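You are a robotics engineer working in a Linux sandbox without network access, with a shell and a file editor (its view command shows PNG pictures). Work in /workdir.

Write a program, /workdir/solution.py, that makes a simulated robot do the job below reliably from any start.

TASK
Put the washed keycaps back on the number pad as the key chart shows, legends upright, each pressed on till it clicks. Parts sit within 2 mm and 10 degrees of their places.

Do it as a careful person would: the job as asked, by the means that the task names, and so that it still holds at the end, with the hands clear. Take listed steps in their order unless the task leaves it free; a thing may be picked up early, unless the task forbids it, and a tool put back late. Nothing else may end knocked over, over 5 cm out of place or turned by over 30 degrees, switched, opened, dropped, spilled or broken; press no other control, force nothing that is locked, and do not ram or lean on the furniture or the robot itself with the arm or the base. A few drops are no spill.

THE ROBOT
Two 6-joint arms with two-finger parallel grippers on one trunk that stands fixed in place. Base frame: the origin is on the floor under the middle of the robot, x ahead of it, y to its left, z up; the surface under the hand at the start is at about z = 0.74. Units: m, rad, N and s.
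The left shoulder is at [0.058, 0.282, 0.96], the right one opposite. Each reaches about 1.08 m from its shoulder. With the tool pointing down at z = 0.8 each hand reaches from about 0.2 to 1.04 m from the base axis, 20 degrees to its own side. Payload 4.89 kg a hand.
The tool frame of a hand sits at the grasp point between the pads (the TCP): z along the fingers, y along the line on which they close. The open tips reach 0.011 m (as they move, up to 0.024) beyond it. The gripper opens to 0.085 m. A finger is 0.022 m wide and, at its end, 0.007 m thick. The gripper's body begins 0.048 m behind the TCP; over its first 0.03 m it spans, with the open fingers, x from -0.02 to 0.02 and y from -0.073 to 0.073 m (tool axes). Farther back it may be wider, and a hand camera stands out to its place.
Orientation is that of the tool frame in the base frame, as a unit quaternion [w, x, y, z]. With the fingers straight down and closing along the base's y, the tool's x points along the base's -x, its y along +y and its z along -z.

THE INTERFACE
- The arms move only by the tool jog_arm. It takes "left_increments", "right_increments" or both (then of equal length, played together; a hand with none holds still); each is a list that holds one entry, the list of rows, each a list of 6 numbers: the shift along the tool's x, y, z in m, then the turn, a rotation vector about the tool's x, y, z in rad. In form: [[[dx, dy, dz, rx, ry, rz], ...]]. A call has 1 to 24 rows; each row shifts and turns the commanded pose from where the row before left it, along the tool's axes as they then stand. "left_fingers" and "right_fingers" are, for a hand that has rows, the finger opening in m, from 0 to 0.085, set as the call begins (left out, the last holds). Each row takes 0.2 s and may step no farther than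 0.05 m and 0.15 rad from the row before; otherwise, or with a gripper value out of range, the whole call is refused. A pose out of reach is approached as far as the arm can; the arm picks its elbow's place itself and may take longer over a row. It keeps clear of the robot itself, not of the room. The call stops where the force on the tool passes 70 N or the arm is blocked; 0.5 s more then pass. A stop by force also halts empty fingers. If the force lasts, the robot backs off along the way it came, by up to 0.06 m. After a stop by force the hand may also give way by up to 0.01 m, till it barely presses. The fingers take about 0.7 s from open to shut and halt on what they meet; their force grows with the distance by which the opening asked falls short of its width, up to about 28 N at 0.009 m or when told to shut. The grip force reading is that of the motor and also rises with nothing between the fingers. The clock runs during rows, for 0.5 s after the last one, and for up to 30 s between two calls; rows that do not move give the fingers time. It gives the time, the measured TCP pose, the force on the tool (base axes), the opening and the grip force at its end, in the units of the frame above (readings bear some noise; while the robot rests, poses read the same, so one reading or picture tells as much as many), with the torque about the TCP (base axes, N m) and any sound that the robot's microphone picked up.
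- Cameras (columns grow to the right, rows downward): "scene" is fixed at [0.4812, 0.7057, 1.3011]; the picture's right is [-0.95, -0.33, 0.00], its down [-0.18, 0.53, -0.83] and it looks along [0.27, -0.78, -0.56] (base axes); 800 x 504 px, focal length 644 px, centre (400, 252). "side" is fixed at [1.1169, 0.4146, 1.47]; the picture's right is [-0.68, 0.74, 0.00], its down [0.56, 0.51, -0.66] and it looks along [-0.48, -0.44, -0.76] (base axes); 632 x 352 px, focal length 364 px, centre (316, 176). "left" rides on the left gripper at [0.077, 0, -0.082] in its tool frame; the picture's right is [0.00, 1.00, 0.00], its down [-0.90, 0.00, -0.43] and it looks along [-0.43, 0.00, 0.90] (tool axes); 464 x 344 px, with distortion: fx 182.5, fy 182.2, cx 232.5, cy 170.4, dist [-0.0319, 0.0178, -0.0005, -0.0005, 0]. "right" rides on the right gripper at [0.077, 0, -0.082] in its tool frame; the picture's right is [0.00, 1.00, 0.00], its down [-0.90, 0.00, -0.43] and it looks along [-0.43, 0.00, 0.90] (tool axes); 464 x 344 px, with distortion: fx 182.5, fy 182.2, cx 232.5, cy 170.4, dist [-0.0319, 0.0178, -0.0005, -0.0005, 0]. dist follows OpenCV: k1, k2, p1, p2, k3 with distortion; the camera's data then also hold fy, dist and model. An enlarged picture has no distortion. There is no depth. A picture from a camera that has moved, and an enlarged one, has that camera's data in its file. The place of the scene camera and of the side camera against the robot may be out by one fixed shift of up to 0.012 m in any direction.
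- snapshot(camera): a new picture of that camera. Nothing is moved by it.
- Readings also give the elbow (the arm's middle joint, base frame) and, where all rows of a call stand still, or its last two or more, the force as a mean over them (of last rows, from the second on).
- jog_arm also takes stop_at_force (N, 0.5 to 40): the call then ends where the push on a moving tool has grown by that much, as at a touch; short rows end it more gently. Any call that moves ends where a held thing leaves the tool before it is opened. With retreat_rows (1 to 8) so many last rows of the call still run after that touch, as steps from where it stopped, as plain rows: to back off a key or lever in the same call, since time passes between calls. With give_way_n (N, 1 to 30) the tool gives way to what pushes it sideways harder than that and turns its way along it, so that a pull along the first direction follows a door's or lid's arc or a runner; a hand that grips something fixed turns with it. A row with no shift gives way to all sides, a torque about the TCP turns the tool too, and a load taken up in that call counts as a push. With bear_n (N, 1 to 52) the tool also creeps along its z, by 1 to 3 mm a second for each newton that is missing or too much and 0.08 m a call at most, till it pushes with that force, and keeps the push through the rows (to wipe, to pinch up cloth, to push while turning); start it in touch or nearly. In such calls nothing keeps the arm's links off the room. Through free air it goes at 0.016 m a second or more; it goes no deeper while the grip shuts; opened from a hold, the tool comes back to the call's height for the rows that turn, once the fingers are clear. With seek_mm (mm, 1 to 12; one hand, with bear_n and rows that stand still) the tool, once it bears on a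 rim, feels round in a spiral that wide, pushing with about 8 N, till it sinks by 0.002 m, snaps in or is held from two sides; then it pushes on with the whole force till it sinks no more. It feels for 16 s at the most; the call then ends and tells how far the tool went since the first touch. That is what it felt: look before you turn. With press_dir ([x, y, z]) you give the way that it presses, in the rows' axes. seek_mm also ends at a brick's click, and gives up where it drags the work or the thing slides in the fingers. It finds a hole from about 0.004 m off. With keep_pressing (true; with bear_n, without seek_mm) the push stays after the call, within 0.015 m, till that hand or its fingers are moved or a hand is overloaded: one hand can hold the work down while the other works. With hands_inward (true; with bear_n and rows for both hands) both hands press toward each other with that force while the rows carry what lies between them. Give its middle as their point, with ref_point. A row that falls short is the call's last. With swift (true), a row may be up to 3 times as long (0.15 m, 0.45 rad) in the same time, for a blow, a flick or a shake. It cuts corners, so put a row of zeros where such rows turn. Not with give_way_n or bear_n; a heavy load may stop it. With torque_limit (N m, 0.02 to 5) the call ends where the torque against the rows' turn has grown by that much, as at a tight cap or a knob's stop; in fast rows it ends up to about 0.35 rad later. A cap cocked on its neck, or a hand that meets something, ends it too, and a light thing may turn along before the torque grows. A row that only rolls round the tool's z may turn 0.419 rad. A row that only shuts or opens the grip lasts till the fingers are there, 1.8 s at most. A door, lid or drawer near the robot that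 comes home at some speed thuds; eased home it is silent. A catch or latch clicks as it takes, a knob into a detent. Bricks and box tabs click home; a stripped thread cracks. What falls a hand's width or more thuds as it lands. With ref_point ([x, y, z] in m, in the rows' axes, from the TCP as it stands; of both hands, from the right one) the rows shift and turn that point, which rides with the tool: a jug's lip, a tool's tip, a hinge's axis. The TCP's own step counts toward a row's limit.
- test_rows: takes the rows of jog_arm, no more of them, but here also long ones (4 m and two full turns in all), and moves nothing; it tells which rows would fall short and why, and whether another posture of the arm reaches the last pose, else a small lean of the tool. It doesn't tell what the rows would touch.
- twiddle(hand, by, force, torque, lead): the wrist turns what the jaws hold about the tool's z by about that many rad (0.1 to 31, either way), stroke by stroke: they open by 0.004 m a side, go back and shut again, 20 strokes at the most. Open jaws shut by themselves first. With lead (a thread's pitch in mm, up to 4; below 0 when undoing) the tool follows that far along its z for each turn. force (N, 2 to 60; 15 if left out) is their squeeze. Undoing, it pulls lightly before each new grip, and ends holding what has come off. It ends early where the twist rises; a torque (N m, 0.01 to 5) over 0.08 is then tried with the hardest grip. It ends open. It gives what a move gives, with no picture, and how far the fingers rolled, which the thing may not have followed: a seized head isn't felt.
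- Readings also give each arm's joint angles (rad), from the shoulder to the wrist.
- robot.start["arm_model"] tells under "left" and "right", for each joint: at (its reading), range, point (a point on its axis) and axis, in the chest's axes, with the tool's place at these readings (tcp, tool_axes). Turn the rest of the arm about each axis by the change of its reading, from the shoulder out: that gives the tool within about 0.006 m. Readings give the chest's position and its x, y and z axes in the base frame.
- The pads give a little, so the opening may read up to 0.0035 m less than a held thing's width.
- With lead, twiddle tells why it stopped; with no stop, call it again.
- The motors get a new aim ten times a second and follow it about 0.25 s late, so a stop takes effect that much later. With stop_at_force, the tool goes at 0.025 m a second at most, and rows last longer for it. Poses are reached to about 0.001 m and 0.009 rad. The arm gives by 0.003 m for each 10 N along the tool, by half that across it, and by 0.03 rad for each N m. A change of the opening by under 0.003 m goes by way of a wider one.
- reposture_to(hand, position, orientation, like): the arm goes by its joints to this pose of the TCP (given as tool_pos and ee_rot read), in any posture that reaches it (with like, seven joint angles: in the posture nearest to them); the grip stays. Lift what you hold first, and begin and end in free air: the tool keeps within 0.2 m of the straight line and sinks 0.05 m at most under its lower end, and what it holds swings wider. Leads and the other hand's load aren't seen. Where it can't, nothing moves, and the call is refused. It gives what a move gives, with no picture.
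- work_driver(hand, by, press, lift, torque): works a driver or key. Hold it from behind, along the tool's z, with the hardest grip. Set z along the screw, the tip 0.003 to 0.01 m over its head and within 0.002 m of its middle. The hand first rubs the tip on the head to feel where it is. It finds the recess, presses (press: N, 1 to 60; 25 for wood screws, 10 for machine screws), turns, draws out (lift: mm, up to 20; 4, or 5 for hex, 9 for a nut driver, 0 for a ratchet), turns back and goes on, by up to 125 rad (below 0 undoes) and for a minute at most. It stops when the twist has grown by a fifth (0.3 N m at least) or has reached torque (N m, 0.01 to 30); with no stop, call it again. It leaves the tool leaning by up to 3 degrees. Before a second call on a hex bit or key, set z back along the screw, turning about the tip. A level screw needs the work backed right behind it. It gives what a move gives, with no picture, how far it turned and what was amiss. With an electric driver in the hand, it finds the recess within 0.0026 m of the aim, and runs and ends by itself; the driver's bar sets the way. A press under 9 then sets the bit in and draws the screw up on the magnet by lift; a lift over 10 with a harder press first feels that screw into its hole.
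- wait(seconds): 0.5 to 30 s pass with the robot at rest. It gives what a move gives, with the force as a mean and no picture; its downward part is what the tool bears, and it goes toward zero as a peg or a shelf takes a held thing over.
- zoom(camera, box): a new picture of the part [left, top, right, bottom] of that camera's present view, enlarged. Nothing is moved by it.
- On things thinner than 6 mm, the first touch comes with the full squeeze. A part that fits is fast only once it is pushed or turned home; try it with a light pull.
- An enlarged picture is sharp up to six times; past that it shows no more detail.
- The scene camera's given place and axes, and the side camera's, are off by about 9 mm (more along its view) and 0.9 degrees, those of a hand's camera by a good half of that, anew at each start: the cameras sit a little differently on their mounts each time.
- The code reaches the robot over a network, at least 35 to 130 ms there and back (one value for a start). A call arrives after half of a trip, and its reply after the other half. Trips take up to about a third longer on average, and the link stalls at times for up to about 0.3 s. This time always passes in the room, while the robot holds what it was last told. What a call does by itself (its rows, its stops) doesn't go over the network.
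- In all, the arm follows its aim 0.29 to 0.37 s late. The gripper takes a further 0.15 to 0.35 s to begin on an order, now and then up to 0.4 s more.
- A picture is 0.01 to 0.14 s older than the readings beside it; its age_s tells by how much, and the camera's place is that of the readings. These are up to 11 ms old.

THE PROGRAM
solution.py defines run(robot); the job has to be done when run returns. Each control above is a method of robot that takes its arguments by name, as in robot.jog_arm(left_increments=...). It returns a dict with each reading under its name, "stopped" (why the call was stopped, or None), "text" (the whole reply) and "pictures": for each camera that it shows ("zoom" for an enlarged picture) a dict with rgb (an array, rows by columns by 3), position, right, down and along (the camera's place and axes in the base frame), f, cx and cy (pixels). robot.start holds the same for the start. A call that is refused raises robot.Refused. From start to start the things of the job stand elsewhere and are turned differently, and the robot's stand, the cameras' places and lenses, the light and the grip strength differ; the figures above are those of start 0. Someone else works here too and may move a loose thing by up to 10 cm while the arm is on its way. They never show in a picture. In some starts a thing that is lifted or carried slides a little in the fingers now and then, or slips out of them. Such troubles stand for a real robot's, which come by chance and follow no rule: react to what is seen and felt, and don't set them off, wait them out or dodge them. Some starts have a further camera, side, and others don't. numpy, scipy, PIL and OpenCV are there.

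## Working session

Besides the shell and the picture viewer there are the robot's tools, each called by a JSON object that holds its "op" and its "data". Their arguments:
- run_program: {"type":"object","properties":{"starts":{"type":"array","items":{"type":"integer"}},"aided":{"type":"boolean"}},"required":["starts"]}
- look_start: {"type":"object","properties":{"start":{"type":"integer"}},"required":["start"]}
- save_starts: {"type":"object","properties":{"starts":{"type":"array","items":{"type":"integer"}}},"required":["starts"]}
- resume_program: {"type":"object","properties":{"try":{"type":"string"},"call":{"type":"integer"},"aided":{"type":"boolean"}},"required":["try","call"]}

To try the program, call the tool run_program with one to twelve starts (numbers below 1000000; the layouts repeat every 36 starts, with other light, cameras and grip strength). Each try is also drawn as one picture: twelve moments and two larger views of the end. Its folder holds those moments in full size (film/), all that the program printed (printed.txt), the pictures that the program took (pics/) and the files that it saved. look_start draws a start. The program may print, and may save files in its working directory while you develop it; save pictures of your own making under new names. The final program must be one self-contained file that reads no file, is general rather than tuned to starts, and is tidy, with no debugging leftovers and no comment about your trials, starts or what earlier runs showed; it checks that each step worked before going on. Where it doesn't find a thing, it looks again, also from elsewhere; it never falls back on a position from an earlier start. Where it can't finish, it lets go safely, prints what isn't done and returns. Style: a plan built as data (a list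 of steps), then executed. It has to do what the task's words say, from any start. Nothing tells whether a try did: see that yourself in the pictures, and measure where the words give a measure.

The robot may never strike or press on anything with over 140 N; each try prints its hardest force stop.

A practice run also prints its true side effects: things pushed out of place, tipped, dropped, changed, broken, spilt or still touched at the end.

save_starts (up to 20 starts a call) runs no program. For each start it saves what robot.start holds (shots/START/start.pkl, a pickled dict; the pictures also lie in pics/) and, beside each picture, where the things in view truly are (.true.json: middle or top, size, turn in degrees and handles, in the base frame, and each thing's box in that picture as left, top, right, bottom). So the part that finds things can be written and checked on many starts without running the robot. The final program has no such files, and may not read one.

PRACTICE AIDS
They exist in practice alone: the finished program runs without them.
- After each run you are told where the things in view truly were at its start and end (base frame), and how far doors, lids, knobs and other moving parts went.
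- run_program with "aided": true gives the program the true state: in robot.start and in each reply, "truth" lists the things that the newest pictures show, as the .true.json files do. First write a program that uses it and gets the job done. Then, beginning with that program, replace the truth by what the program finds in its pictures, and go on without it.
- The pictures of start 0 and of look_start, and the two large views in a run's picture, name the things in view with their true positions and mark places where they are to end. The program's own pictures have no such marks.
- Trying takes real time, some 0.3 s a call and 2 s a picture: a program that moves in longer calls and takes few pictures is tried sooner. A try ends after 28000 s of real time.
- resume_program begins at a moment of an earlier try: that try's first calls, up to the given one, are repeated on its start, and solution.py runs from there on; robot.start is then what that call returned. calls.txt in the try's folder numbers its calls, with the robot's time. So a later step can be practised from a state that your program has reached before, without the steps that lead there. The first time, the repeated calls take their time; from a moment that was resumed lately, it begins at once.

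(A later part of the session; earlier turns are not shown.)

```bash
cd /workdir && cat src/bench.py
```

```text
# The board, the cradle, the pad's case and its field of stems: half sides and height over the table.
PAD_BLOCKS = [(0.057, 0.067, 0.006), (0.055, 0.033, 0.014), (0.027, 0.065, 0.014), (0.043, 0.053, 0.021),
              (0.036, 0.045, 0.0305)]
SEATED_TOP = 0.037
CARRY = 0.06
GRIP_DEPTH = 0.0045
FINGER_HALF = 0.011
MAP_HALF, MAP_STEP = 0.6, 0.002
SLIGHT_TILTS = np.arange(-4, 5) * 0.06
ALL_TILTS = np.arange(-7, 8) * 0.128


def hand_points(width, opening):
    """Points on the gripper and its camera as the fingers close on a width, in the frame of the fingertips."""
    jaw = opening / 2
    backs, across, outer = np.transpose([
        (0, FINGER_HALF, jaw + 0.007), (0.005, FINGER_HALF, jaw + 0.014), (0.035, 0.013, jaw + 0.018),
        (0.05, 0.022, jaw + 0.035), (0.09, 0.024, 0.073), (0.1, 0.042, 0.045), (0.13, 0.062, 0.045), (0.3, 0.06, 0.06)])
    points = [[x * np.interp(back, backs, across), sign * y, -back]
              for back in (*backs, 0.012, 0.02, 0.028, 0.07, 0.18, 0.24)
              for y in np.linspace(width / 2, np.interp(back, backs, outer), 3)
              for x in np.linspace(-1, 1, 7 if back < 0.015 else 3) for sign in (-1, 1)]
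    camera = [[x, y, z] for x, z in ((0.06, -0.108), (0.094, -0.094), (0.108, -0.124)) for y in (-0.024, 0, 0.024)]
    return np.array(points + camera)


def tool_axes(yaw, tilt):
    """The tool pointing down, turned about the vertical and tilted about the line on which it closes."""
    return turn(Z * yaw) @ DOWN @ turn(Y * tilt)


@dataclass
class Grip:
    cost: float
    hand: Hand
    on_cap: Pose
    width: float
    opening: float


class Bench:
    """What is known of the table: the pad, the caps on it and round it, and where it is bare."""

    def __init__(self):
        self.pad = None
        self.loose = []
        self.seated = set()
        self.last_place = {}
        self.grips_tried = []
        self.bare = np.zeros((2 * round(MAP_HALF / MAP_STEP) + 1,) * 2, bool)
        self.room_map = None

    @property
    def table(self):
        return self.pad.p[2] if self.pad else TABLE_Z

    @property
    def missing(self):
        return [name for name in CHART if name not in self.seated and not self.find(name)]

    def seat(self, name):
        return self.pad @ Pose(KEYS[list(CHART).index(name)] + Z * SEATED_TOP, np.eye(3))

    def find(self, name):
        return next((cap for cap in self.loose if cap.name == name), None)

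    def forget(self, unwanted):
        self.loose = [cap for cap in self.loose if not unwanted(cap)]

    def note(self, cap):
        self.forget(lambda old: (cap.name and old.name == cap.name) or norm(old.middle - cap.middle) < 0.01)
        self.loose.append(cap)
        self.last_place[cap.name] = cap.middle
        return cap

    def note_bare(self, view, mask):
        """Adds bare table to the map, and works out how far each place lies inside of it."""
        self.bare |= view.sample(plane_grid(self.pad, MAP_HALF, MAP_HALF, MAP_STEP), np.uint8(mask) * 255) > 200
        local = plane_grid(pose_of(np.zeros(6)), MAP_HALF, MAP_HALF, MAP_STEP)
        other = np.uint8(~self.bare & (abs(local[..., :2]) > np.add(PAD_BLOCKS[0][:2], 0.02)).any(-1))
        _, labels, stats, _ = cv2.connectedComponentsWithStats(other)
        other[stats[labels, 2:4].max(-1) < 0.06 / MAP_STEP] = 0
        inside, outside = (cv2.distanceTransform(part, cv2.DIST_L2, 5) for part in (1 - other, other))
        self.room_map = (inside - outside) * MAP_STEP

    def room(self, points):
        """How far points stay from what may stand round the bare table; the user's side is open."""
        local = self.pad.inverse().apply(points)
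        cells = np.clip(np.int32((local[:, :2] * [1, -1] + MAP_HALF) / MAP_STEP + 0.5), 0, len(self.bare) - 1)
        room = self.room_map[cells[:, 1], cells[:, 0]] + np.maximum(local[:, 2] - 0.06, 0) * 0.4
        return np.where((local[:, 1] < 0) & (local[:, 2] > 0.03), 1, room)

    def pad_blocks(self):
        blocks = [Block(self.pad.shifted(Z * z), np.array([x, y])) for x, y, z in PAD_BLOCKS]
        return blocks + [named_cap(name, self.seat(name)).block() for name in self.seated]

    def blocks(self, but=None):
        return self.pad_blocks() + [cap.block() for cap in self.loose if cap is not but]

    def pad_height(self, point):
        """The height of the pad or its board at a point; None beside them."""
        return max((block.top.p[2] for block in self.pad_blocks()
                    if (abs(block.top.inverse().apply(point)[:2]) < block.half + 0.002).all()), default=None)

    def hidden(self, view):
        """The pixels of a view that the pad and the known caps cover."""
        solids = [block.corners(self.table, 0.001) for block in self.pad_blocks()]
        return cover(view, solids + [cap.block().corners(self.table, 0.001) for cap in self.loose if cap.name])


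class Planner:
    """Chooses how to take one cap and where to set it down."""

    def __init__(self, bench, hands, active, cap):
        self.bench, self.hands, self.active, self.cap = bench, hands, active, cap
        blocks = bench.blocks(but=cap)
        self.middles = np.array([[complex(*block.top.p[:2])] for block in blocks])
        self.spins = np.array([[complex(*block.top.R[:2, 0])] for block in blocks])
        self.half_x, self.half_y, self.tops = np.transpose([[[*block.half, block.top.p[2]] for block in blocks]])

    def beside(self, points):
        """How far each point lies beside each block."""
        local = (points[:, 0] + 1j * points[:, 1] - self.middles) / self.spins
        return np.maximum(abs(local.real) - self.half_x, abs(local.imag) - self.half_y)

    def crowding(self, points):
        """The cost of bringing a hand's points so near to things; infinite where they might touch."""
        gap = np.maximum(self.beside(points), 4 * (points[:, 2] - self.tops) - 0.003).min()
        room = self.bench.room(points).min()
        if gap < 0.0015 or room < -0.03 or points[:, 2].min() < self.bench.table + 0.0015:
            return np.inf
        return 100 * max(0.006 - gap, 0) + 40 * max(0.01 - room, 0)

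    def effort(self, hand, pose):
        """The cost of a pose to an arm; infinite where it cannot come down to it."""
        if not (hand.reaches(pose) and hand.reaches(pose.at_height(self.bench.table + CARRY + 0.015))):
            return np.inf
        tilt = np.pi - lean_of(pose.R)
        return 2 * tilt + 1.5 * tilt ** 2 + 0.1 * (hand is not self.active) + 0.02 * abs(hand.posture(pose)[2])

    def grips(self, tilts, depths):
        """Ways to take the cap by two opposite sides, each as deep as there is room for."""
        cap, block = self.cap, self.cap.block()
        quarters = np.arange(4) * np.pi / 2
        yaws = heading(block.top.R[:, 0]) + (quarters if abs(cap.pose.R[2, 2]) > 0.5 else quarters[1::2])
        if cap.rough:
            yaws = [*yaws, *heading(self.bench.pad.R[:, 0]) + quarters]
        for yaw, slack in itertools.product(yaws, (0.012, 0.006)):
            level = tool_axes(yaw, 0)
            width = np.ptp(cap.corners() @ level[:, 1])
            points = hand_points(width, width + slack)
            for tilt, aside in itertools.product(tilts, (0, -0.005, 0.005)):
                above = level[:, 0] * aside + Z * 0.7 * FINGER_HALF * abs(np.sin(tilt))
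                for depth in depths:
                    pose = Pose(block.top.p + above - Z * depth, tool_axes(yaw, tilt))
                    cost = self.crowding(pose.apply(points))
                    if cost < np.inf:
                        cost += 60 * abs(aside) + 60 * (0.012 - slack) + 150 * (depths[0] - depth)
                        cost += 20 * width * cap.rough
                        cost += 0.5 * sum(pose.is_near(tried, 0.008, 0.5) for tried in self.bench.grips_tried)
                        for hand in self.hands:
                            total = cost + self.effort(hand, pose)
                            if total < np.inf:
                                yield Grip(total, hand, cap.pose.inverse() @ pose, width, width + slack)
                        break

    def grip_for_stem(self):
        """A shallow grip that takes the cap straight to its stem, if there is a good one."""
        seat = self.bench.seat(self.cap.name)
        grips = [grip for grip in self.grips(SLIGHT_TILTS, [GRIP_DEPTH])
                 if grip.cost < 1.2 and self.effort(grip.hand, seat @ grip.on_cap) < np.inf]
        return min(grips, key=lambda grip: grip.cost, default=None)

    def free_spots(self, count=5):
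        """Clear places on the table near the cap and in easy reach of the pad's hand: (cost, point)."""
        points = plane_grid(self.bench.pad, 0.35, 0.25, 0.01).reshape(-1, 3)
        space = np.minimum(self.bench.room(points) - 0.01, self.beside(points).min(0))
        shoulder = min((hand.shoulder for hand in self.hands), key=lambda point: norm(point - self.bench.pad.p))
        costs = (3 * norm(points - self.cap.middle) + 100 * np.maximum(0.03 + self.cap.half.max() - space, 0)
                 + 30 * np.maximum(norm((points - shoulder)[:, :2]) - 0.85, 0))
        for _ in range(count):
            best = costs.argmin()
            yield costs[best], points[best]
            costs[norm(points - points[best]) < 0.06] = np.inf

    def releases(self, hand, tilts):
        """For each tilt that has one, the best pose of a hand to let go in: (cost, pose)."""
        width = 2 * self.cap.half.max()
        points, spots = hand_points(width, width + 0.012), list(self.free_spots())
        for tilt in tilts:
            options = []
            for (cost, spot), yaw in itertools.product(spots, np.arange(12) * np.pi / 6):
                pose = Pose(spot + Z * (0.002 + FINGER_HALF * abs(np.sin(tilt))), tool_axes(yaw, tilt))
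                options.append((cost + self.effort(hand, pose) + self.crowding(pose.apply(points)), pose))
            if min(options, key=FIRST)[0] < np.inf:
                yield min(options, key=FIRST)

    def shift(self):
        """A grip and a pose to let go in that bring the cap to a clear place, one face nearer to upright."""
        before = lean_of(self.cap.pose.R)
        wanted = ON_SIDE if before > 2 else 0
        releases = {hand: list(self.releases(hand, ALL_TILTS)) for hand in self.hands}
        options = []
        for grip in self.grips(ALL_TILTS, np.arange(0.015, 0.002, -0.0015)):
            for cost, pose in releases[grip.hand]:
                after = lean_of(pose.R @ grip.on_cap.R.T)
                if abs(after - wanted) < 0.57 or abs(after - before) < 0.01:
                    options.append((grip.cost + cost + 6 * abs(after - wanted), grip, pose))
        if not options:
            raise Trouble("no hand gets at the cap")
        return min(options, key=FIRST)[1:]

    def pressing(self):
        """The hand and the pose in which its shut fingers touch the middle of the cap."""
        options = []
        for hand, quarter, tilt in itertools.product(self.hands, range(4), SLIGHT_TILTS * 1.5):
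            axes = self.cap.pose.R @ tool_axes(quarter * np.pi / 2, tilt)
            pose = Pose(self.cap.pose.p + axes[:, 0] * FINGER_HALF * np.sign(tilt), axes)
            change = norm(turn_vector(hand.aim.R.T @ axes)) if hand is self.active else 4
            options.append((self.effort(hand, pose) + 0.3 * change, hand, pose))
        return min(options, key=FIRST)[1:]
```

```bash
cd /workdir && head -c 29000 src/job.py
```

```text
# Vantages as (distance, yaw, ahead, aside, lean, sway); places as (x, y), from the robot or from the pad.
CALIBRATION_VIEWS = [(0.3, 0, 0.25, 0), (0.21, 0, 0.25, 0.45, 0.55), (0.21, 1.5, 0.25, 0.4, 0, 0.45),
                     (0.21, 2.2, 0.25, -0.4, 0, -0.4), (0.16, 1.5, 0.05, 0), (0.21, 0, 0.15, -0.5),
                     (0.16, -1.5, 0.05, 0), (0.21, -2.2, 0.25, 0.4, 0, 0.4), (0.21, -1.5, 0.25, -0.4, 0, -0.45)]
PAD_SEARCH = [(0.7, 0.15), (0.6, 0.5), (0.7, -0.15), (0.6, -0.5)]
SURVEY = [(-0.17, -0.12), (-0.17, 0.09), (0.02, 0.1), (0.02, -0.13), (0.22, -0.12), (0.22, 0.09)]
SECOND_SURVEY = [(-0.25, 0), (-0.08, 0), (0.1, 0), (0.34, 0), (0.12, 0.14), (-0.1, 0.14)]


class Job:
    """The steps of the job. Each checks its outcome and raises Trouble where it is wrong."""

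    def __init__(self, robot):
        self.robot = robot
        self.arms = [Hand(robot, side) for side in ("left", "right")]
        self.hands = []
        self.active = None
        self.bench = Bench()
        self.load = None
        self.on_stem = None
        self.pad_picture = None

    # Moving

    def nearest_hand(self, point):
        return min(self.hands or self.arms, key=lambda hand: norm(hand.shoulder - point) - 0.04 * (hand is self.active))

    def planner(self, cap):
        return Planner(self.bench, self.hands, self.active, cap)

    def travel(self, hand, *goals, fingers=None):
        """Takes a hand through poses, clear of what is on the table."""
        level = self.bench.table + CARRY
        up, down = ([pose.at_height(level)] * int(pose.p[2] < level - 0.003) for pose in (hand.aim, goals[0]))
        stopped = hand.move(*up, *down, *goals, fingers=fingers, rest=1)
        if stopped or not hand.pose.is_near(goals[-1], 0.006, 0.04):
            raise Trouble(stopped or "the hand did not get where it was sent")

    def rise(self, hand):
        hand.move(hand.aim.at_height(max(hand.aim.p[2], self.bench.table + CARRY)), rest=1)

    def park(self, hand):
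        high = hand.aim.at_height(max(hand.aim.p[2], self.bench.table + CARRY))
        if hand.move(high, Pose(hand.shoulder + [0.42, 0, 0.02], DOWN)):
            raise Trouble("an arm could not be drawn back")

    def use(self, hand):
        """Makes way for a hand."""
        if hand is not self.active:
            self.park(next(other for other in self.arms if other is not hand))
            self.active = hand
        return hand

    # Looking

    def look_down(self, point, span):
        """A wide view of the table round a point, from the user's side."""
        hand = self.use(self.nearest_hand(point))
        square = heading(self.bench.pad.R[:, 1]) - hand.outward(point) if self.bench.pad else 0
        pose = hand.vantage(point, 0.33, np.clip(wrap(square), -1, 1), 0.3)
        if pose is None:
            return None
        self.travel(hand, pose, fingers=0.05)
        return hand.look(point, span)

    def look_closely(self, hand, point, span, vantages):
        """A view of a point from the first of some vantages that the hand has room for, or None."""
        for vantage in vantages:
            pose = hand.vantage(point, *vantage)
            if pose and self.bench.room(pose.apply(hand_points(0.04, 0.04))).min() > -0.01:
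                self.travel(self.use(hand), pose.at_height(max(pose.p[2], self.bench.table + CARRY)), fingers=0.04)
                return hand.look(point, span)
        return None

    def look_at_pad(self, hand):
        view = self.look_closely(hand, self.bench.pad.p + Z * STEM_MIDDLE, 0.15, [(0.22, yaw, 0.44) for yaw in (1.5, -1.5, 0)])
        if view is None:
            raise Trouble("the pad cannot be seen from above")
        return view

    def patches(self, view, warmth=0.09):
        """The patches of a cap's colour that are not accounted for."""
        hue = hues_against_table(view, self.active.table_hue)
        mask = (hue[..., 0] > warmth) & (abs(hue[..., 1]) < 0.4)
        return list(patches_of(view, mask, self.bench.hidden(view), self.bench.table))

    def patch_at(self, view, point, warmth):
        patches = [(norm(patch.cap.middle - point), patch) for patch in self.patches(view, warmth)]
        return min(patches + [(0.02, None)], key=FIRST)[1]

    def upright_cap(self, view, point):
        """The cap that stands upright at a point, if its legend can be read."""
        for warmth in (0.07, 0.11, 0.16):
            patch = self.patch_at(view, point, warmth)
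            if patch:
                fits = [fit_outline([patch], size, np.eye(3), self.bench.table) for size in ((1, 1), (1, 2))]
                score, cap = read_legend(view, min(fits, key=FIRST)[1])
                if score > 0.88 and cap.name not in self.bench.seated:
                    return cap
        return None

    def scan(self, point):
        """Brings the map up to date round a point; gives the places of the patches that could not be read."""
        bench, unread = self.bench, []
        view = self.look_down(np.array([*point[:2], bench.table]), 0.29)
        if view is None:
            return unread
        bare = np.uint8(abs(hues_against_table(view, self.active.table_hue)).max(-1) < 0.08)
        bench.note_bare(view, bare)
        bench.forget(lambda cap: view.sample(plane_grid(cap.block().top, 0.005, 0.005, 0.001), bare).mean() > 0.9)
        for patch in self.patches(view):
            cap = self.upright_cap(self.active.look(patch.cap.middle, 0.06), patch.cap.middle)
            if cap:
                bench.note(cap)
            else:
                unread.append(patch.cap.middle)
        return unread

    def examine(self, point):
        """Looks at an unread patch from several sides; gives the cap there that shows no legend, if there is one."""
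        bench, hand = self.bench, self.nearest_hand(point)
        sides = [[(0.18, yaw, ahead) for ahead in (0.44, 0.1) for yaw in (1.5, -1.5, 0)],
                 [(0.23, 0, 0.1, aside) for aside in (0.6, 0.3)], [(0.23, 0, 0.1, aside) for aside in (-0.6, -0.3)]]
        views = list(filter(None, (self.look_closely(hand, point, 0.07, vantages) for vantages in sides)))
        if not views:
            return None
        bench.forget(lambda cap: norm(cap.middle - point) < 0.027)
        while bench.missing:
            score, cap = find_legend(views[0], Pose(point + Z * HEIGHT / 2, np.eye(3)), bench.missing, 0.027, np.pi)
            if score < 0.9:
                break
            bench.note(cap)
        fits, rough = [], None
        sizes = {tuple(sorted(CHART[name][2:])) for name in bench.missing}
        for warmth in (0.07, 0.16, 0.11):
            patches = list(filter(None, (self.patch_at(view, point, warmth) for view in views)))
            if len(patches) > 1 and sizes:
                rough = patches[0].cap
                fits += [fit_outline(patches, size, attitude, bench.table) for size in sizes for attitude in TUMBLED]
        return min(fits + [(0.0004, rough)], key=FIRST)[1]

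    def fallen_on_pad(self):
        """A cap that lies on the pad or its board, told by what has changed since the pad was last inspected."""
        hand, before = self.pad_picture
        view, level = self.look_at_pad(hand), self.bench.table + STEM_MIDDLE
        changed = changes(before, view, level)
        caps = []
        for patch in patches_of(view, changed, np.zeros_like(changed), level - HEIGHT / 2):
            floor = self.bench.pad_height(patch.cap.middle)
            if floor:
                caps.append(rough_cap(view, patch.pixels, floor))
        return max(caps, key=lambda cap: cap.half.prod(), default=None)

    def search(self, name):
        """Looks for a cap farther and farther from its last place; yields what may be it."""
        bench = self.bench
        yield bench.find(name)
        yield self.fallen_on_pad()
        last = bench.last_place.get(name, bench.pad.p)
        points = [last]
        for places in (SURVEY, SECOND_SURVEY):
            points += sorted((bench.pad.apply([x, y, 0]) for x, y in places), key=lambda point: norm(point - last))
        for point in points:
            unread = self.scan(point)
            yield bench.find(name)
            for place in sorted(unread, key=lambda place: norm(place - last)):
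                unnamed = self.examine(place)
                yield bench.find(name) or unnamed

    def locate(self, name):
        """The cap of that name, or a cap that shows no legend and may be it."""
        for cap in filter(None, self.search(name)):
            if cap.name or sum(norm((pose.p - cap.middle)[:2]) < 0.008 for pose in self.bench.grips_tried) < 5:
                return self.bench.note(cap)
        raise Trouble("the cap was not found")

    def confirm(self, view, cap):
        """A cap as a close view shows it; it is struck off the map if it is not there."""
        score, seen = find_legend(view, cap.pose, [cap.name], 0.003, 0.1)
        if score < 0.85 or read_legend(view, seen)[0] > score + 0.02:
            self.bench.forget(lambda other: other.name == cap.name)
            raise Trouble("the cap is no longer as it was seen")
        return self.bench.note(seen)

    def sits_on_stem(self, view, name):
        seat = self.bench.seat(name)
        score, cap = find_legend(view, seat, [name], 0.004, 0.2)
        return score > 0.75 and cap.pose.is_near(seat, 0.002, np.radians(10))

    # Handling

    def grasp(self, cap, grip):
        """Closes a hand on a cap, which becomes its load."""
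        hand, goal = self.use(grip.hand), cap.pose @ grip.on_cap
        self.bench.grips_tried.append(goal)
        height = max(self.bench.table + CARRY, cap.block().top.p[2] + 0.025)
        self.travel(hand, goal.at_height(height), fingers=grip.opening)
        if cap.name:
            cap = self.confirm(hand.look(cap.pose.p, 0.04), cap)
        self.bench.forget(lambda other: other is cap)
        if hand.move(cap.pose @ grip.on_cap, step=0.005, stop_at_force=5):
            raise Trouble("the fingers met something on their way down")
        hand.move(fingers=0, rest=1)
        if hand.width < 0.008 or (not cap.rough and abs(hand.width - grip.width + 0.002) > 0.003):
            hand.move(fingers=grip.opening, rest=1)
            raise Trouble("the fingers did not get the cap")
        held = hand.pose.inverse() @ cap.pose
        self.load = replace(cap, pose=Pose(held.p * [1, 0, 1], held.R))

    def release(self, goal):
        """Lowers the load to a pose, or till it touches, lets go and rises."""
        hand = self.active
        hand.move(goal, step=0.003, stop_at_force=3)
        hand.move(fingers=max(hand.width, 0.016) + 0.013, rest=1)
        self.load = None
        self.rise(hand)

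    def shift(self, cap, name):
        """Moves a cap to a clear place in easy reach, and turns it toward upright."""
        grip, goal = self.planner(cap).shift()
        self.bench.last_place[name] = cap.middle
        self.grasp(cap, grip)
        if not cap.rough:
            goal = goal.shifted(Z * max(self.bench.table + 0.001 - goal.apply(self.load.corners())[:, 2].min(), 0))
        self.travel(grip.hand, goal.at_height(self.bench.table + CARRY))
        self.release(goal)
        self.bench.last_place[name] = goal.p

    def recover(self, name):
        """After trouble: sets down what is held, lifts the hand clear and sees whether the cap is on its stem."""
        hand, self.on_stem = self.active, None
        if hand is None:
            return
        if self.load:
            if hand.width > 0.006:
                with suppress(Trouble):
                    planner = self.planner(replace(self.load, pose=hand.pose @ self.load.pose))
                    for _, goal in planner.releases(hand, [np.arcsin(hand.aim.R[2, 0])]):
                        self.travel(hand, goal.at_height(self.bench.table + CARRY))
            if hand.width > 0.006:
                self.release(hand.aim.at_height(self.bench.table + 0.002 + FINGER_HALF * abs(hand.aim.R[2, 0])))
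            self.load, self.bench.last_place[name] = None, hand.pose.p
        self.rise(hand)
        if name and name in self.bench.missing:
            with suppress(Trouble):
                if self.sits_on_stem(self.look_at_pad(hand), name):
                    self.on_stem = name

    # The steps of the plan

    def pad_views(self):
        """Views in which to look for the pad, each with a way to enlarge a part of it."""
        for camera in ("scene", "side", "left", "right"):
            if camera in self.robot.start["pictures"]:
                view = View(self.robot.snapshot(camera=camera)["pictures"][camera])
                for guess in pad_guesses(view):
                    yield View(self.robot.zoom(camera=camera, box=zoom_box(view, guess, 0.16))["pictures"]["zoom"]), guess
        for x, y in PAD_SEARCH:
            view = self.look_down(np.array([x, y, TABLE_Z]), 0.5)
            for guess in pad_guesses(view):
                yield self.active.look(guess, 0.16), guess

    def find_pad(self):
        for view, guess in self.pad_views():
            match = match_stems(view, guess)
            if match:
                self.bench.pad = match[0]
                return
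        raise Trouble("the number pad was not found")

    def calibrate(self):
        """Measures the pad and the mounts of the hand cameras by the bare stems."""
        bench = self.bench
        for hand in sorted(self.arms, key=lambda hand: norm(hand.shoulder - bench.pad.p)):
            if hand in self.hands or (self.hands and norm((hand.shoulder - bench.pad.p)[:2]) > 1.0):
                continue
            sightings = []
            for vantage in CALIBRATION_VIEWS:
                middle = bench.pad.p + Z * STEM_MIDDLE
                pose = hand.vantage(middle, *vantage)
                if pose and pose.p[2] > bench.table + CARRY - 0.005:
                    self.travel(self.use(hand), pose, fingers=OPEN)
                    view = hand.look(middle, 0.13)
                    match = match_stems(view, middle)
                    if match:
                        bench.pad = bench.pad if self.hands or sightings else match[0]
                        sightings.append((view, *match[1:]))
            if len(sightings) >= 5:
                error, pad, miss = fit_mount(sightings, bench.pad, bool(self.hands))
                if miss < 1.5:
                    bench.pad, hand.mount = pad, hand.mount @ error
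                    solids = [block.corners(bench.table, 0.02) for block in bench.pad_blocks()]
                    round_pad = [hues(view)[cover(view, solids) == 0] for view, _, _ in sightings]
                    hand.table_hue = np.median(np.concatenate(round_pad), axis=0)
                    self.hands.append(hand)
        if not self.hands:
            raise Trouble("no hand camera could be calibrated")

    def survey(self):
        for x, y in SURVEY[::-1]:
            self.scan(self.bench.pad.apply([x, y, 0]))
        self.pad_picture = self.hands[0], self.look_at_pad(self.hands[0])

    def make_ready(self, name):
        """Finds a cap and sees to it that it stands upright where a hand can take it to its stem."""
        for _ in range(6):
            cap = self.locate(name)
            if cap.name and self.planner(cap).grip_for_stem():
                return
            self.shift(cap, name)
        raise Trouble("the cap does not come to stand upright within reach")

    def check_way_up(self, name):
        """Tells which way up a look-alike legend is, from two views across the corners of its cap."""
        cap = self.bench.find(name)
        hand = self.nearest_hand(cap.middle)
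        corner = heading(cap.pose.R[:, 0]) + np.pi / 4 - hand.outward(cap.middle)
        yaw = np.pi / 2 + wrap(4 * corner) / 4
        views = []
        for angle in (yaw, yaw - np.pi):
            view = self.look_closely(hand, cap.pose.p, 0.025 + cap.half.max(),
                                     [(0.172, angle, 0), (0.172, angle - np.sign(angle) * np.pi / 2, 0)])
            if view:
                cap = self.confirm(view, cap)
                views.append(view)
        self.bench.note(right_way_up(views, cap))

    def take(self, name):
        cap = self.bench.find(name)
        grip = self.planner(cap).grip_for_stem()
        if grip is None:
            raise Trouble("no grip takes the cap to its stem")
        self.grasp(cap, grip)

    def put_on_stem(self, name):
        """Turns the cap upright beside the pad, lowers it over its stem and lets it slide on."""
        hand, bench = self.active, self.bench
        seat, level = bench.seat(name), bench.table + CARRY
        over = (seat @ self.load.pose.inverse()).at_height(level)
        away = hand.aim.p - bench.pad.p
        beside = Pose(bench.pad.p + away * min(0.125 / norm(away), 1), over.R).at_height(level)
        self.travel(hand, *[beside] * int(hand.reaches(beside)), over)
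        score, cap = find_legend(hand.look(hand.pose.p, 0.04), hand.pose @ self.load.pose, [name], 0.004, 0)
        if score < 0.7 or not cap.pose.is_near(hand.pose @ self.load.pose, 0.0018, 0.1):
            raise Trouble("the cap has moved in the fingers")
        goal = over.shifted(hand.pose.p - cap.pose.p + seat.p - over.p)
        hand.heard = ""
        stopped = hand.move(goal.at_height(seat.p[2] + 0.0007 + FINGER_HALF * abs(goal.R[2, 0])),
                            step=0.004, stop_at_force=6)
        if stopped:
            raise Trouble(stopped)
        hand.move(fingers=hand.width + 0.006, rest=1)
        self.load, bench.last_place[name] = None, seat.p
        self.rise(hand)
        if not self.sits_on_stem(hand.look(seat.p, 0.04), name):
            raise Trouble("the cap does not sit on its stem")

    def press(self, name):
        """Presses on a cap with shut fingers, harder and harder, till it clicks."""
        hand, touch = self.planner(named_cap(name, self.bench.seat(name))).pressing()
        self.travel(self.use(hand), touch.shifted(Z * 0.008), fingers=0)
        for depth in (0.003, 0.006, 0.009):
            hand.move(touch.shifted(-Z * depth), step=0.004, rest=2)
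            if "snap" in hand.heard:
                self.bench.seated.add(name)
                break
        hand.heard, self.on_stem = "", None
        if name not in self.bench.seated:
            raise Trouble("the cap did not click")

    def inspect(self, name=None):
        """Checks that every cap pressed so far is in its place, and keeps the picture."""
        view = self.look_at_pad(self.active)
        wrong = {name for name in self.bench.seated if not self.sits_on_stem(view, name)
                 and not self.sits_on_stem(self.active.look(self.bench.seat(name).p, 0.04), name)}
        if wrong:
            self.bench.seated -= wrong
            raise Trouble("not in place: " + ", ".join(sorted(wrong)))
        self.pad_picture = self.active, view

    def withdraw(self):
        for hand in self.arms:
            self.park(hand)


SETTING_UP = ("find_pad", "calibrate", "survey")
ATTEMPTS, ATTEMPTS_IN_A_ROW = 9, 3


def make_plan(job, done, failures):
    """The steps that are still to do, as (action, arguments). A cap that keeps failing goes to the back."""
    plan = [(action, ()) for action in SETTING_UP if action not in done]
    names = [name for name in CHART if name not in job.bench.seated and failures[name] < ATTEMPTS]
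    for name in sorted(names, key=lambda name: (name != job.on_stem, failures[name] // ATTEMPTS_IN_A_ROW)):
        actions = ["make_ready", *["check_way_up"] * (name in LOOK_ALIKE), "take", "put_on_stem"]
        plan += [(action, (name,)) for action in actions * (name != job.on_stem) + ["press", "inspect"]]
    if any(failures[action] >= ATTEMPTS_IN_A_ROW for action in SETTING_UP):
        plan = []
    return plan + [("withdraw", ())] * (failures["withdraw"] < ATTEMPTS_IN_A_ROW)


def run(robot):
    job, done, failures = Job(robot), set(), Counter()
    plan = make_plan(job, done, failures)
    while plan:
        action, arguments = plan.pop(0)
        try:
            getattr(job, action)(*arguments)
            done.add(action)
        except (Trouble, robot.Refused) as trouble:
            print(action, *arguments, "did not work:", trouble)
            failures[arguments[0] if arguments else action] += 1
            job.recover(*arguments or [None])
            plan = make_plan(job, done, failures)
    left = [name for name in CHART if name not in job.bench.seated]
    print("Not done, these caps are not clicked on: " + ", ".join(left) if left else "All keycaps are clicked on.")
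```

```bash
cd /workdir && cat src/dbg.py && cat my/build.sh && cat my/ld.py && sh my/build.sh && wc -l solution.py
```

```text
import pickle, time, sys, copy
np.set_printoptions(suppress=True, linewidth=200, precision=4)
_run = run
NAMES = dict(zip("num lock,divide,times,minus,one,two,three,four,five,six,seven,eight,nine,plus,enter,zero".split(","), "Num / x - 1 2 3 4 5 6 7 8 9 + Enter 0".split()))
class Spy:
    def __init__(s, robot):
        s.r = robot; s.start = robot.start; s.Refused = robot.Refused; s.log = []; s.n = 0; s.truth = {}; s.note(robot.start); s.extra = {}; s.last = robot.start; s.tag = ''; s.job = None
    def note(s, r):
        for t in r.get('truth') or []:
            s.truth[NAMES.get(t['name'].replace(' keycap', ''), 'Del' if 'keycap' in t['name'] else t['name'])] = dict(t, n=s.n)
    def __getattr__(s, name):
        def call(**k):
            r = getattr(s.r, name)(**k); s.n += 1; s.note(r)
            if name == 'zoom':
                f = sys._getframe(1); st = []
                while f and len(st) < 12: st.append(f.f_code.co_name); f = f.f_back
                pic = dict(r['pictures']['zoom']); pic['rgb'] = cv2.imencode('.png', pic['rgb'])[1]
                h = sys._getframe(1).f_locals.get('self'); cp = (h.plain.pose.p, h.plain.pose.R) if isinstance(h, Hand) else None
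                b = s.job.bench
                state = dict(pad=b.pad and (b.pad.p, b.pad.R), seated=set(b.seated), loose=[(c.size, c.pose.p, c.pose.R, c.name, c.rough) for c in b.loose], hue=getattr(h, 'table_hue', None))
                s.log.append(dict(pose=cp, n=s.n, cam=k['camera'], pic=pic, truth=dict(s.truth), stack=st, tag=s.tag, state=state, reading={a: b for a, b in s.last.items() if a.startswith(('left', 'right', 'clock'))}))
            elif 'clock' in r:
                s.last = r
                ex = [l for l in r['text'].split('\n') if not l.startswith(('left_', 'right_', 'clock', 'chest', 'left joints', 'right joints'))]
                if ex and (ex != ['heard: snap'] or sys._getframe(2).f_code.co_name != 'press'): print('   >> call', s.n, r['clock'], ' | '.join(ex)[:260], np.array(r[s.job.active.side + '_tool_pos']) if s.job.active else '')
            return r
        return call
def run(robot):
    global SPY
    SPY = Spy(robot); t = time.time()
    try: _run(SPY)
    finally:
        if SPY.job: SPY.extra.update(bare=SPY.job.bench.bare, mounts={h.side: (h.mount.p, h.mount.R, h.table_hue) for h in SPY.job.hands})
        pickle.dump(dict(log=SPY.log, extra=SPY.extra), open('log.pkl', 'wb')); print('real', round(time.time() - t), 'cpu', round(time.process_time()))
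def say(cap, name=None):
    if cap is None: return 'None'
    t = SPY.truth.get(cap.name or name)
    text = '%s%s at %s lean %.0f' % (cap.name, ' rough %s' % (cap.half * 2e3).round() if cap.rough else '', cap.middle.round(3), np.degrees(lean_of(cap.pose.R)))
    if t: text += ' | true-est %s yaw %.0f tilt %s' % (((t['centre'] - cap.middle) * 1e3).round(1), np.degrees(wrap(np.radians(t['yaw']) - heading(cap.pose.R[:, 0]))), t['tilt'])
    return text
def spy_on(owner, name, after):
    old = getattr(owner, name) if owner else globals()[name]
    def new(*a, **k):
        r = old(*a, **k); text = after(r, *a)
        if text: print('  ', SPY.n, name, text)
        return r
    setattr(owner, name, new) if owner else globals().__setitem__(name, new)
def _init(r, job, robot): SPY.job = job
spy_on(Job, '__init__', _init)
spy_on(None, 'fit_mount', lambda r, s, *a: '%d views pad %s miss %.2f' % (len(s), r[1].p, r[2]))
spy_on(Job, 'survey', lambda r, job: 'missing %s' % job.bench.missing)
spy_on(Job, 'scan', lambda r, job, p: r and 'unread %s' % np.round(r, 3).tolist())
spy_on(Job, 'examine', lambda r, job, p: say(r, SPY.tag))
spy_on(Job, 'fallen_on_pad', lambda r, job: r and say(r, SPY.tag))
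spy_on(None, 'fit_outline', lambda r, p, size, att, floor: len(p) > 1 and r[0] < 0.0006 and 'miss %.2f %d views %s' % (r[0] * 1e3, len(p), say(r[1], SPY.tag)))
spy_on(Job, 'grasp', lambda r, job, cap, grip: '%s cost %.1f tilt %.2f w %.4f held %s %s' % (grip.hand.side, grip.cost, np.arcsin(grip.hand.pose.R[2, 0]), grip.hand.width, (job.load.pose.p * 1e3).round(1), say(replace(job.load, pose=grip.hand.pose @ job.load.pose), SPY.tag)))
spy_on(Job, 'release', lambda r, job, goal: 'at %s tilt %.2f' % (goal.p.round(3), np.arcsin(goal.R[2, 0])))
spy_on(None, 'right_way_up', lambda r, views, cap: '%d views, turned %.0f, %s' % (len(views), np.degrees(heading(cap.pose.R.T @ r.pose.R[:, 0])), [(int(np.angle(o, deg=True).round()), float(round(m * 1e3, 2))) for v in views for o, m in margins(v, r)]))
def _legend(r, view, pose, names, slack, sweep):
    f = sys._getframe(2); who = f.f_code.co_name; up = f.f_back.f_code.co_name
    d = pose.inverse() @ r[1].pose; a = np.degrees(heading(d.R[:, 0]))
    odd = r[0] < (0.8 if who == 'put_on_stem' else 0.9) or norm(d.p) > 0.0012 or abs(a) > 3.5
    if who == 'sits_on_stem' and names[0] != SPY.tag and r[0] > 0.8: return
    if odd or who == 'examine': return '%s/%s %s %.2f shift %s yaw %.0f w %.4f' % (up, who, r[1].name, r[0], (SPY.job.active.pose.R.T @ pose.R @ d.p * 1e3).round(1), a, SPY.job.active.width) + (say(named_cap(r[1].name, pose)).partition('|')[2])
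spy_on(None, 'find_legend', _legend)
_ready = Job.make_ready
def make_ready(job, name):
    SPY.tag = name
    return _ready(job, name)
Job.make_ready = make_ready
cd /workdir; (cat src/core.py; echo; echo; cat src/legends.py src/caps.py src/bench.py src/job.py) > src/main.py; cat src/main.py src/dbg.py $1 > solution.py; python3 -c "import solution"
import sys,pickle,glob,os;sys.path.insert(0,'/workdir/src');sys.path.insert(0,'/workdir/my')
if os.path.exists('/workdir/src/main.py'): from main import *
else: from core import *
from tile import tile
np.set_printoptions(suppress=True, linewidth=200, precision=4)
def load(run):
    d=pickle.load(open(glob.glob(f'/workdir/runs/{run}/log.pkl')[0],'rb'))
    for l in d['log']:
        l['pic']['rgb']=cv2.imdecode(l['pic']['rgb'],1)
        l['view']=View(l['pic'],Pose(*l['pose']) if l.get('pose') else None)
    return d['log'],d['extra']
def bgr(i): return np.ascontiguousarray(i[...,::-1])
def label(i,t,s=.6):
    i=np.ascontiguousarray(i).copy();cv2.putText(i,str(t),(3,int(26*s)),0,s,(0,255,255),1 if s<.7 else 2);return i
1330 solution.py
```

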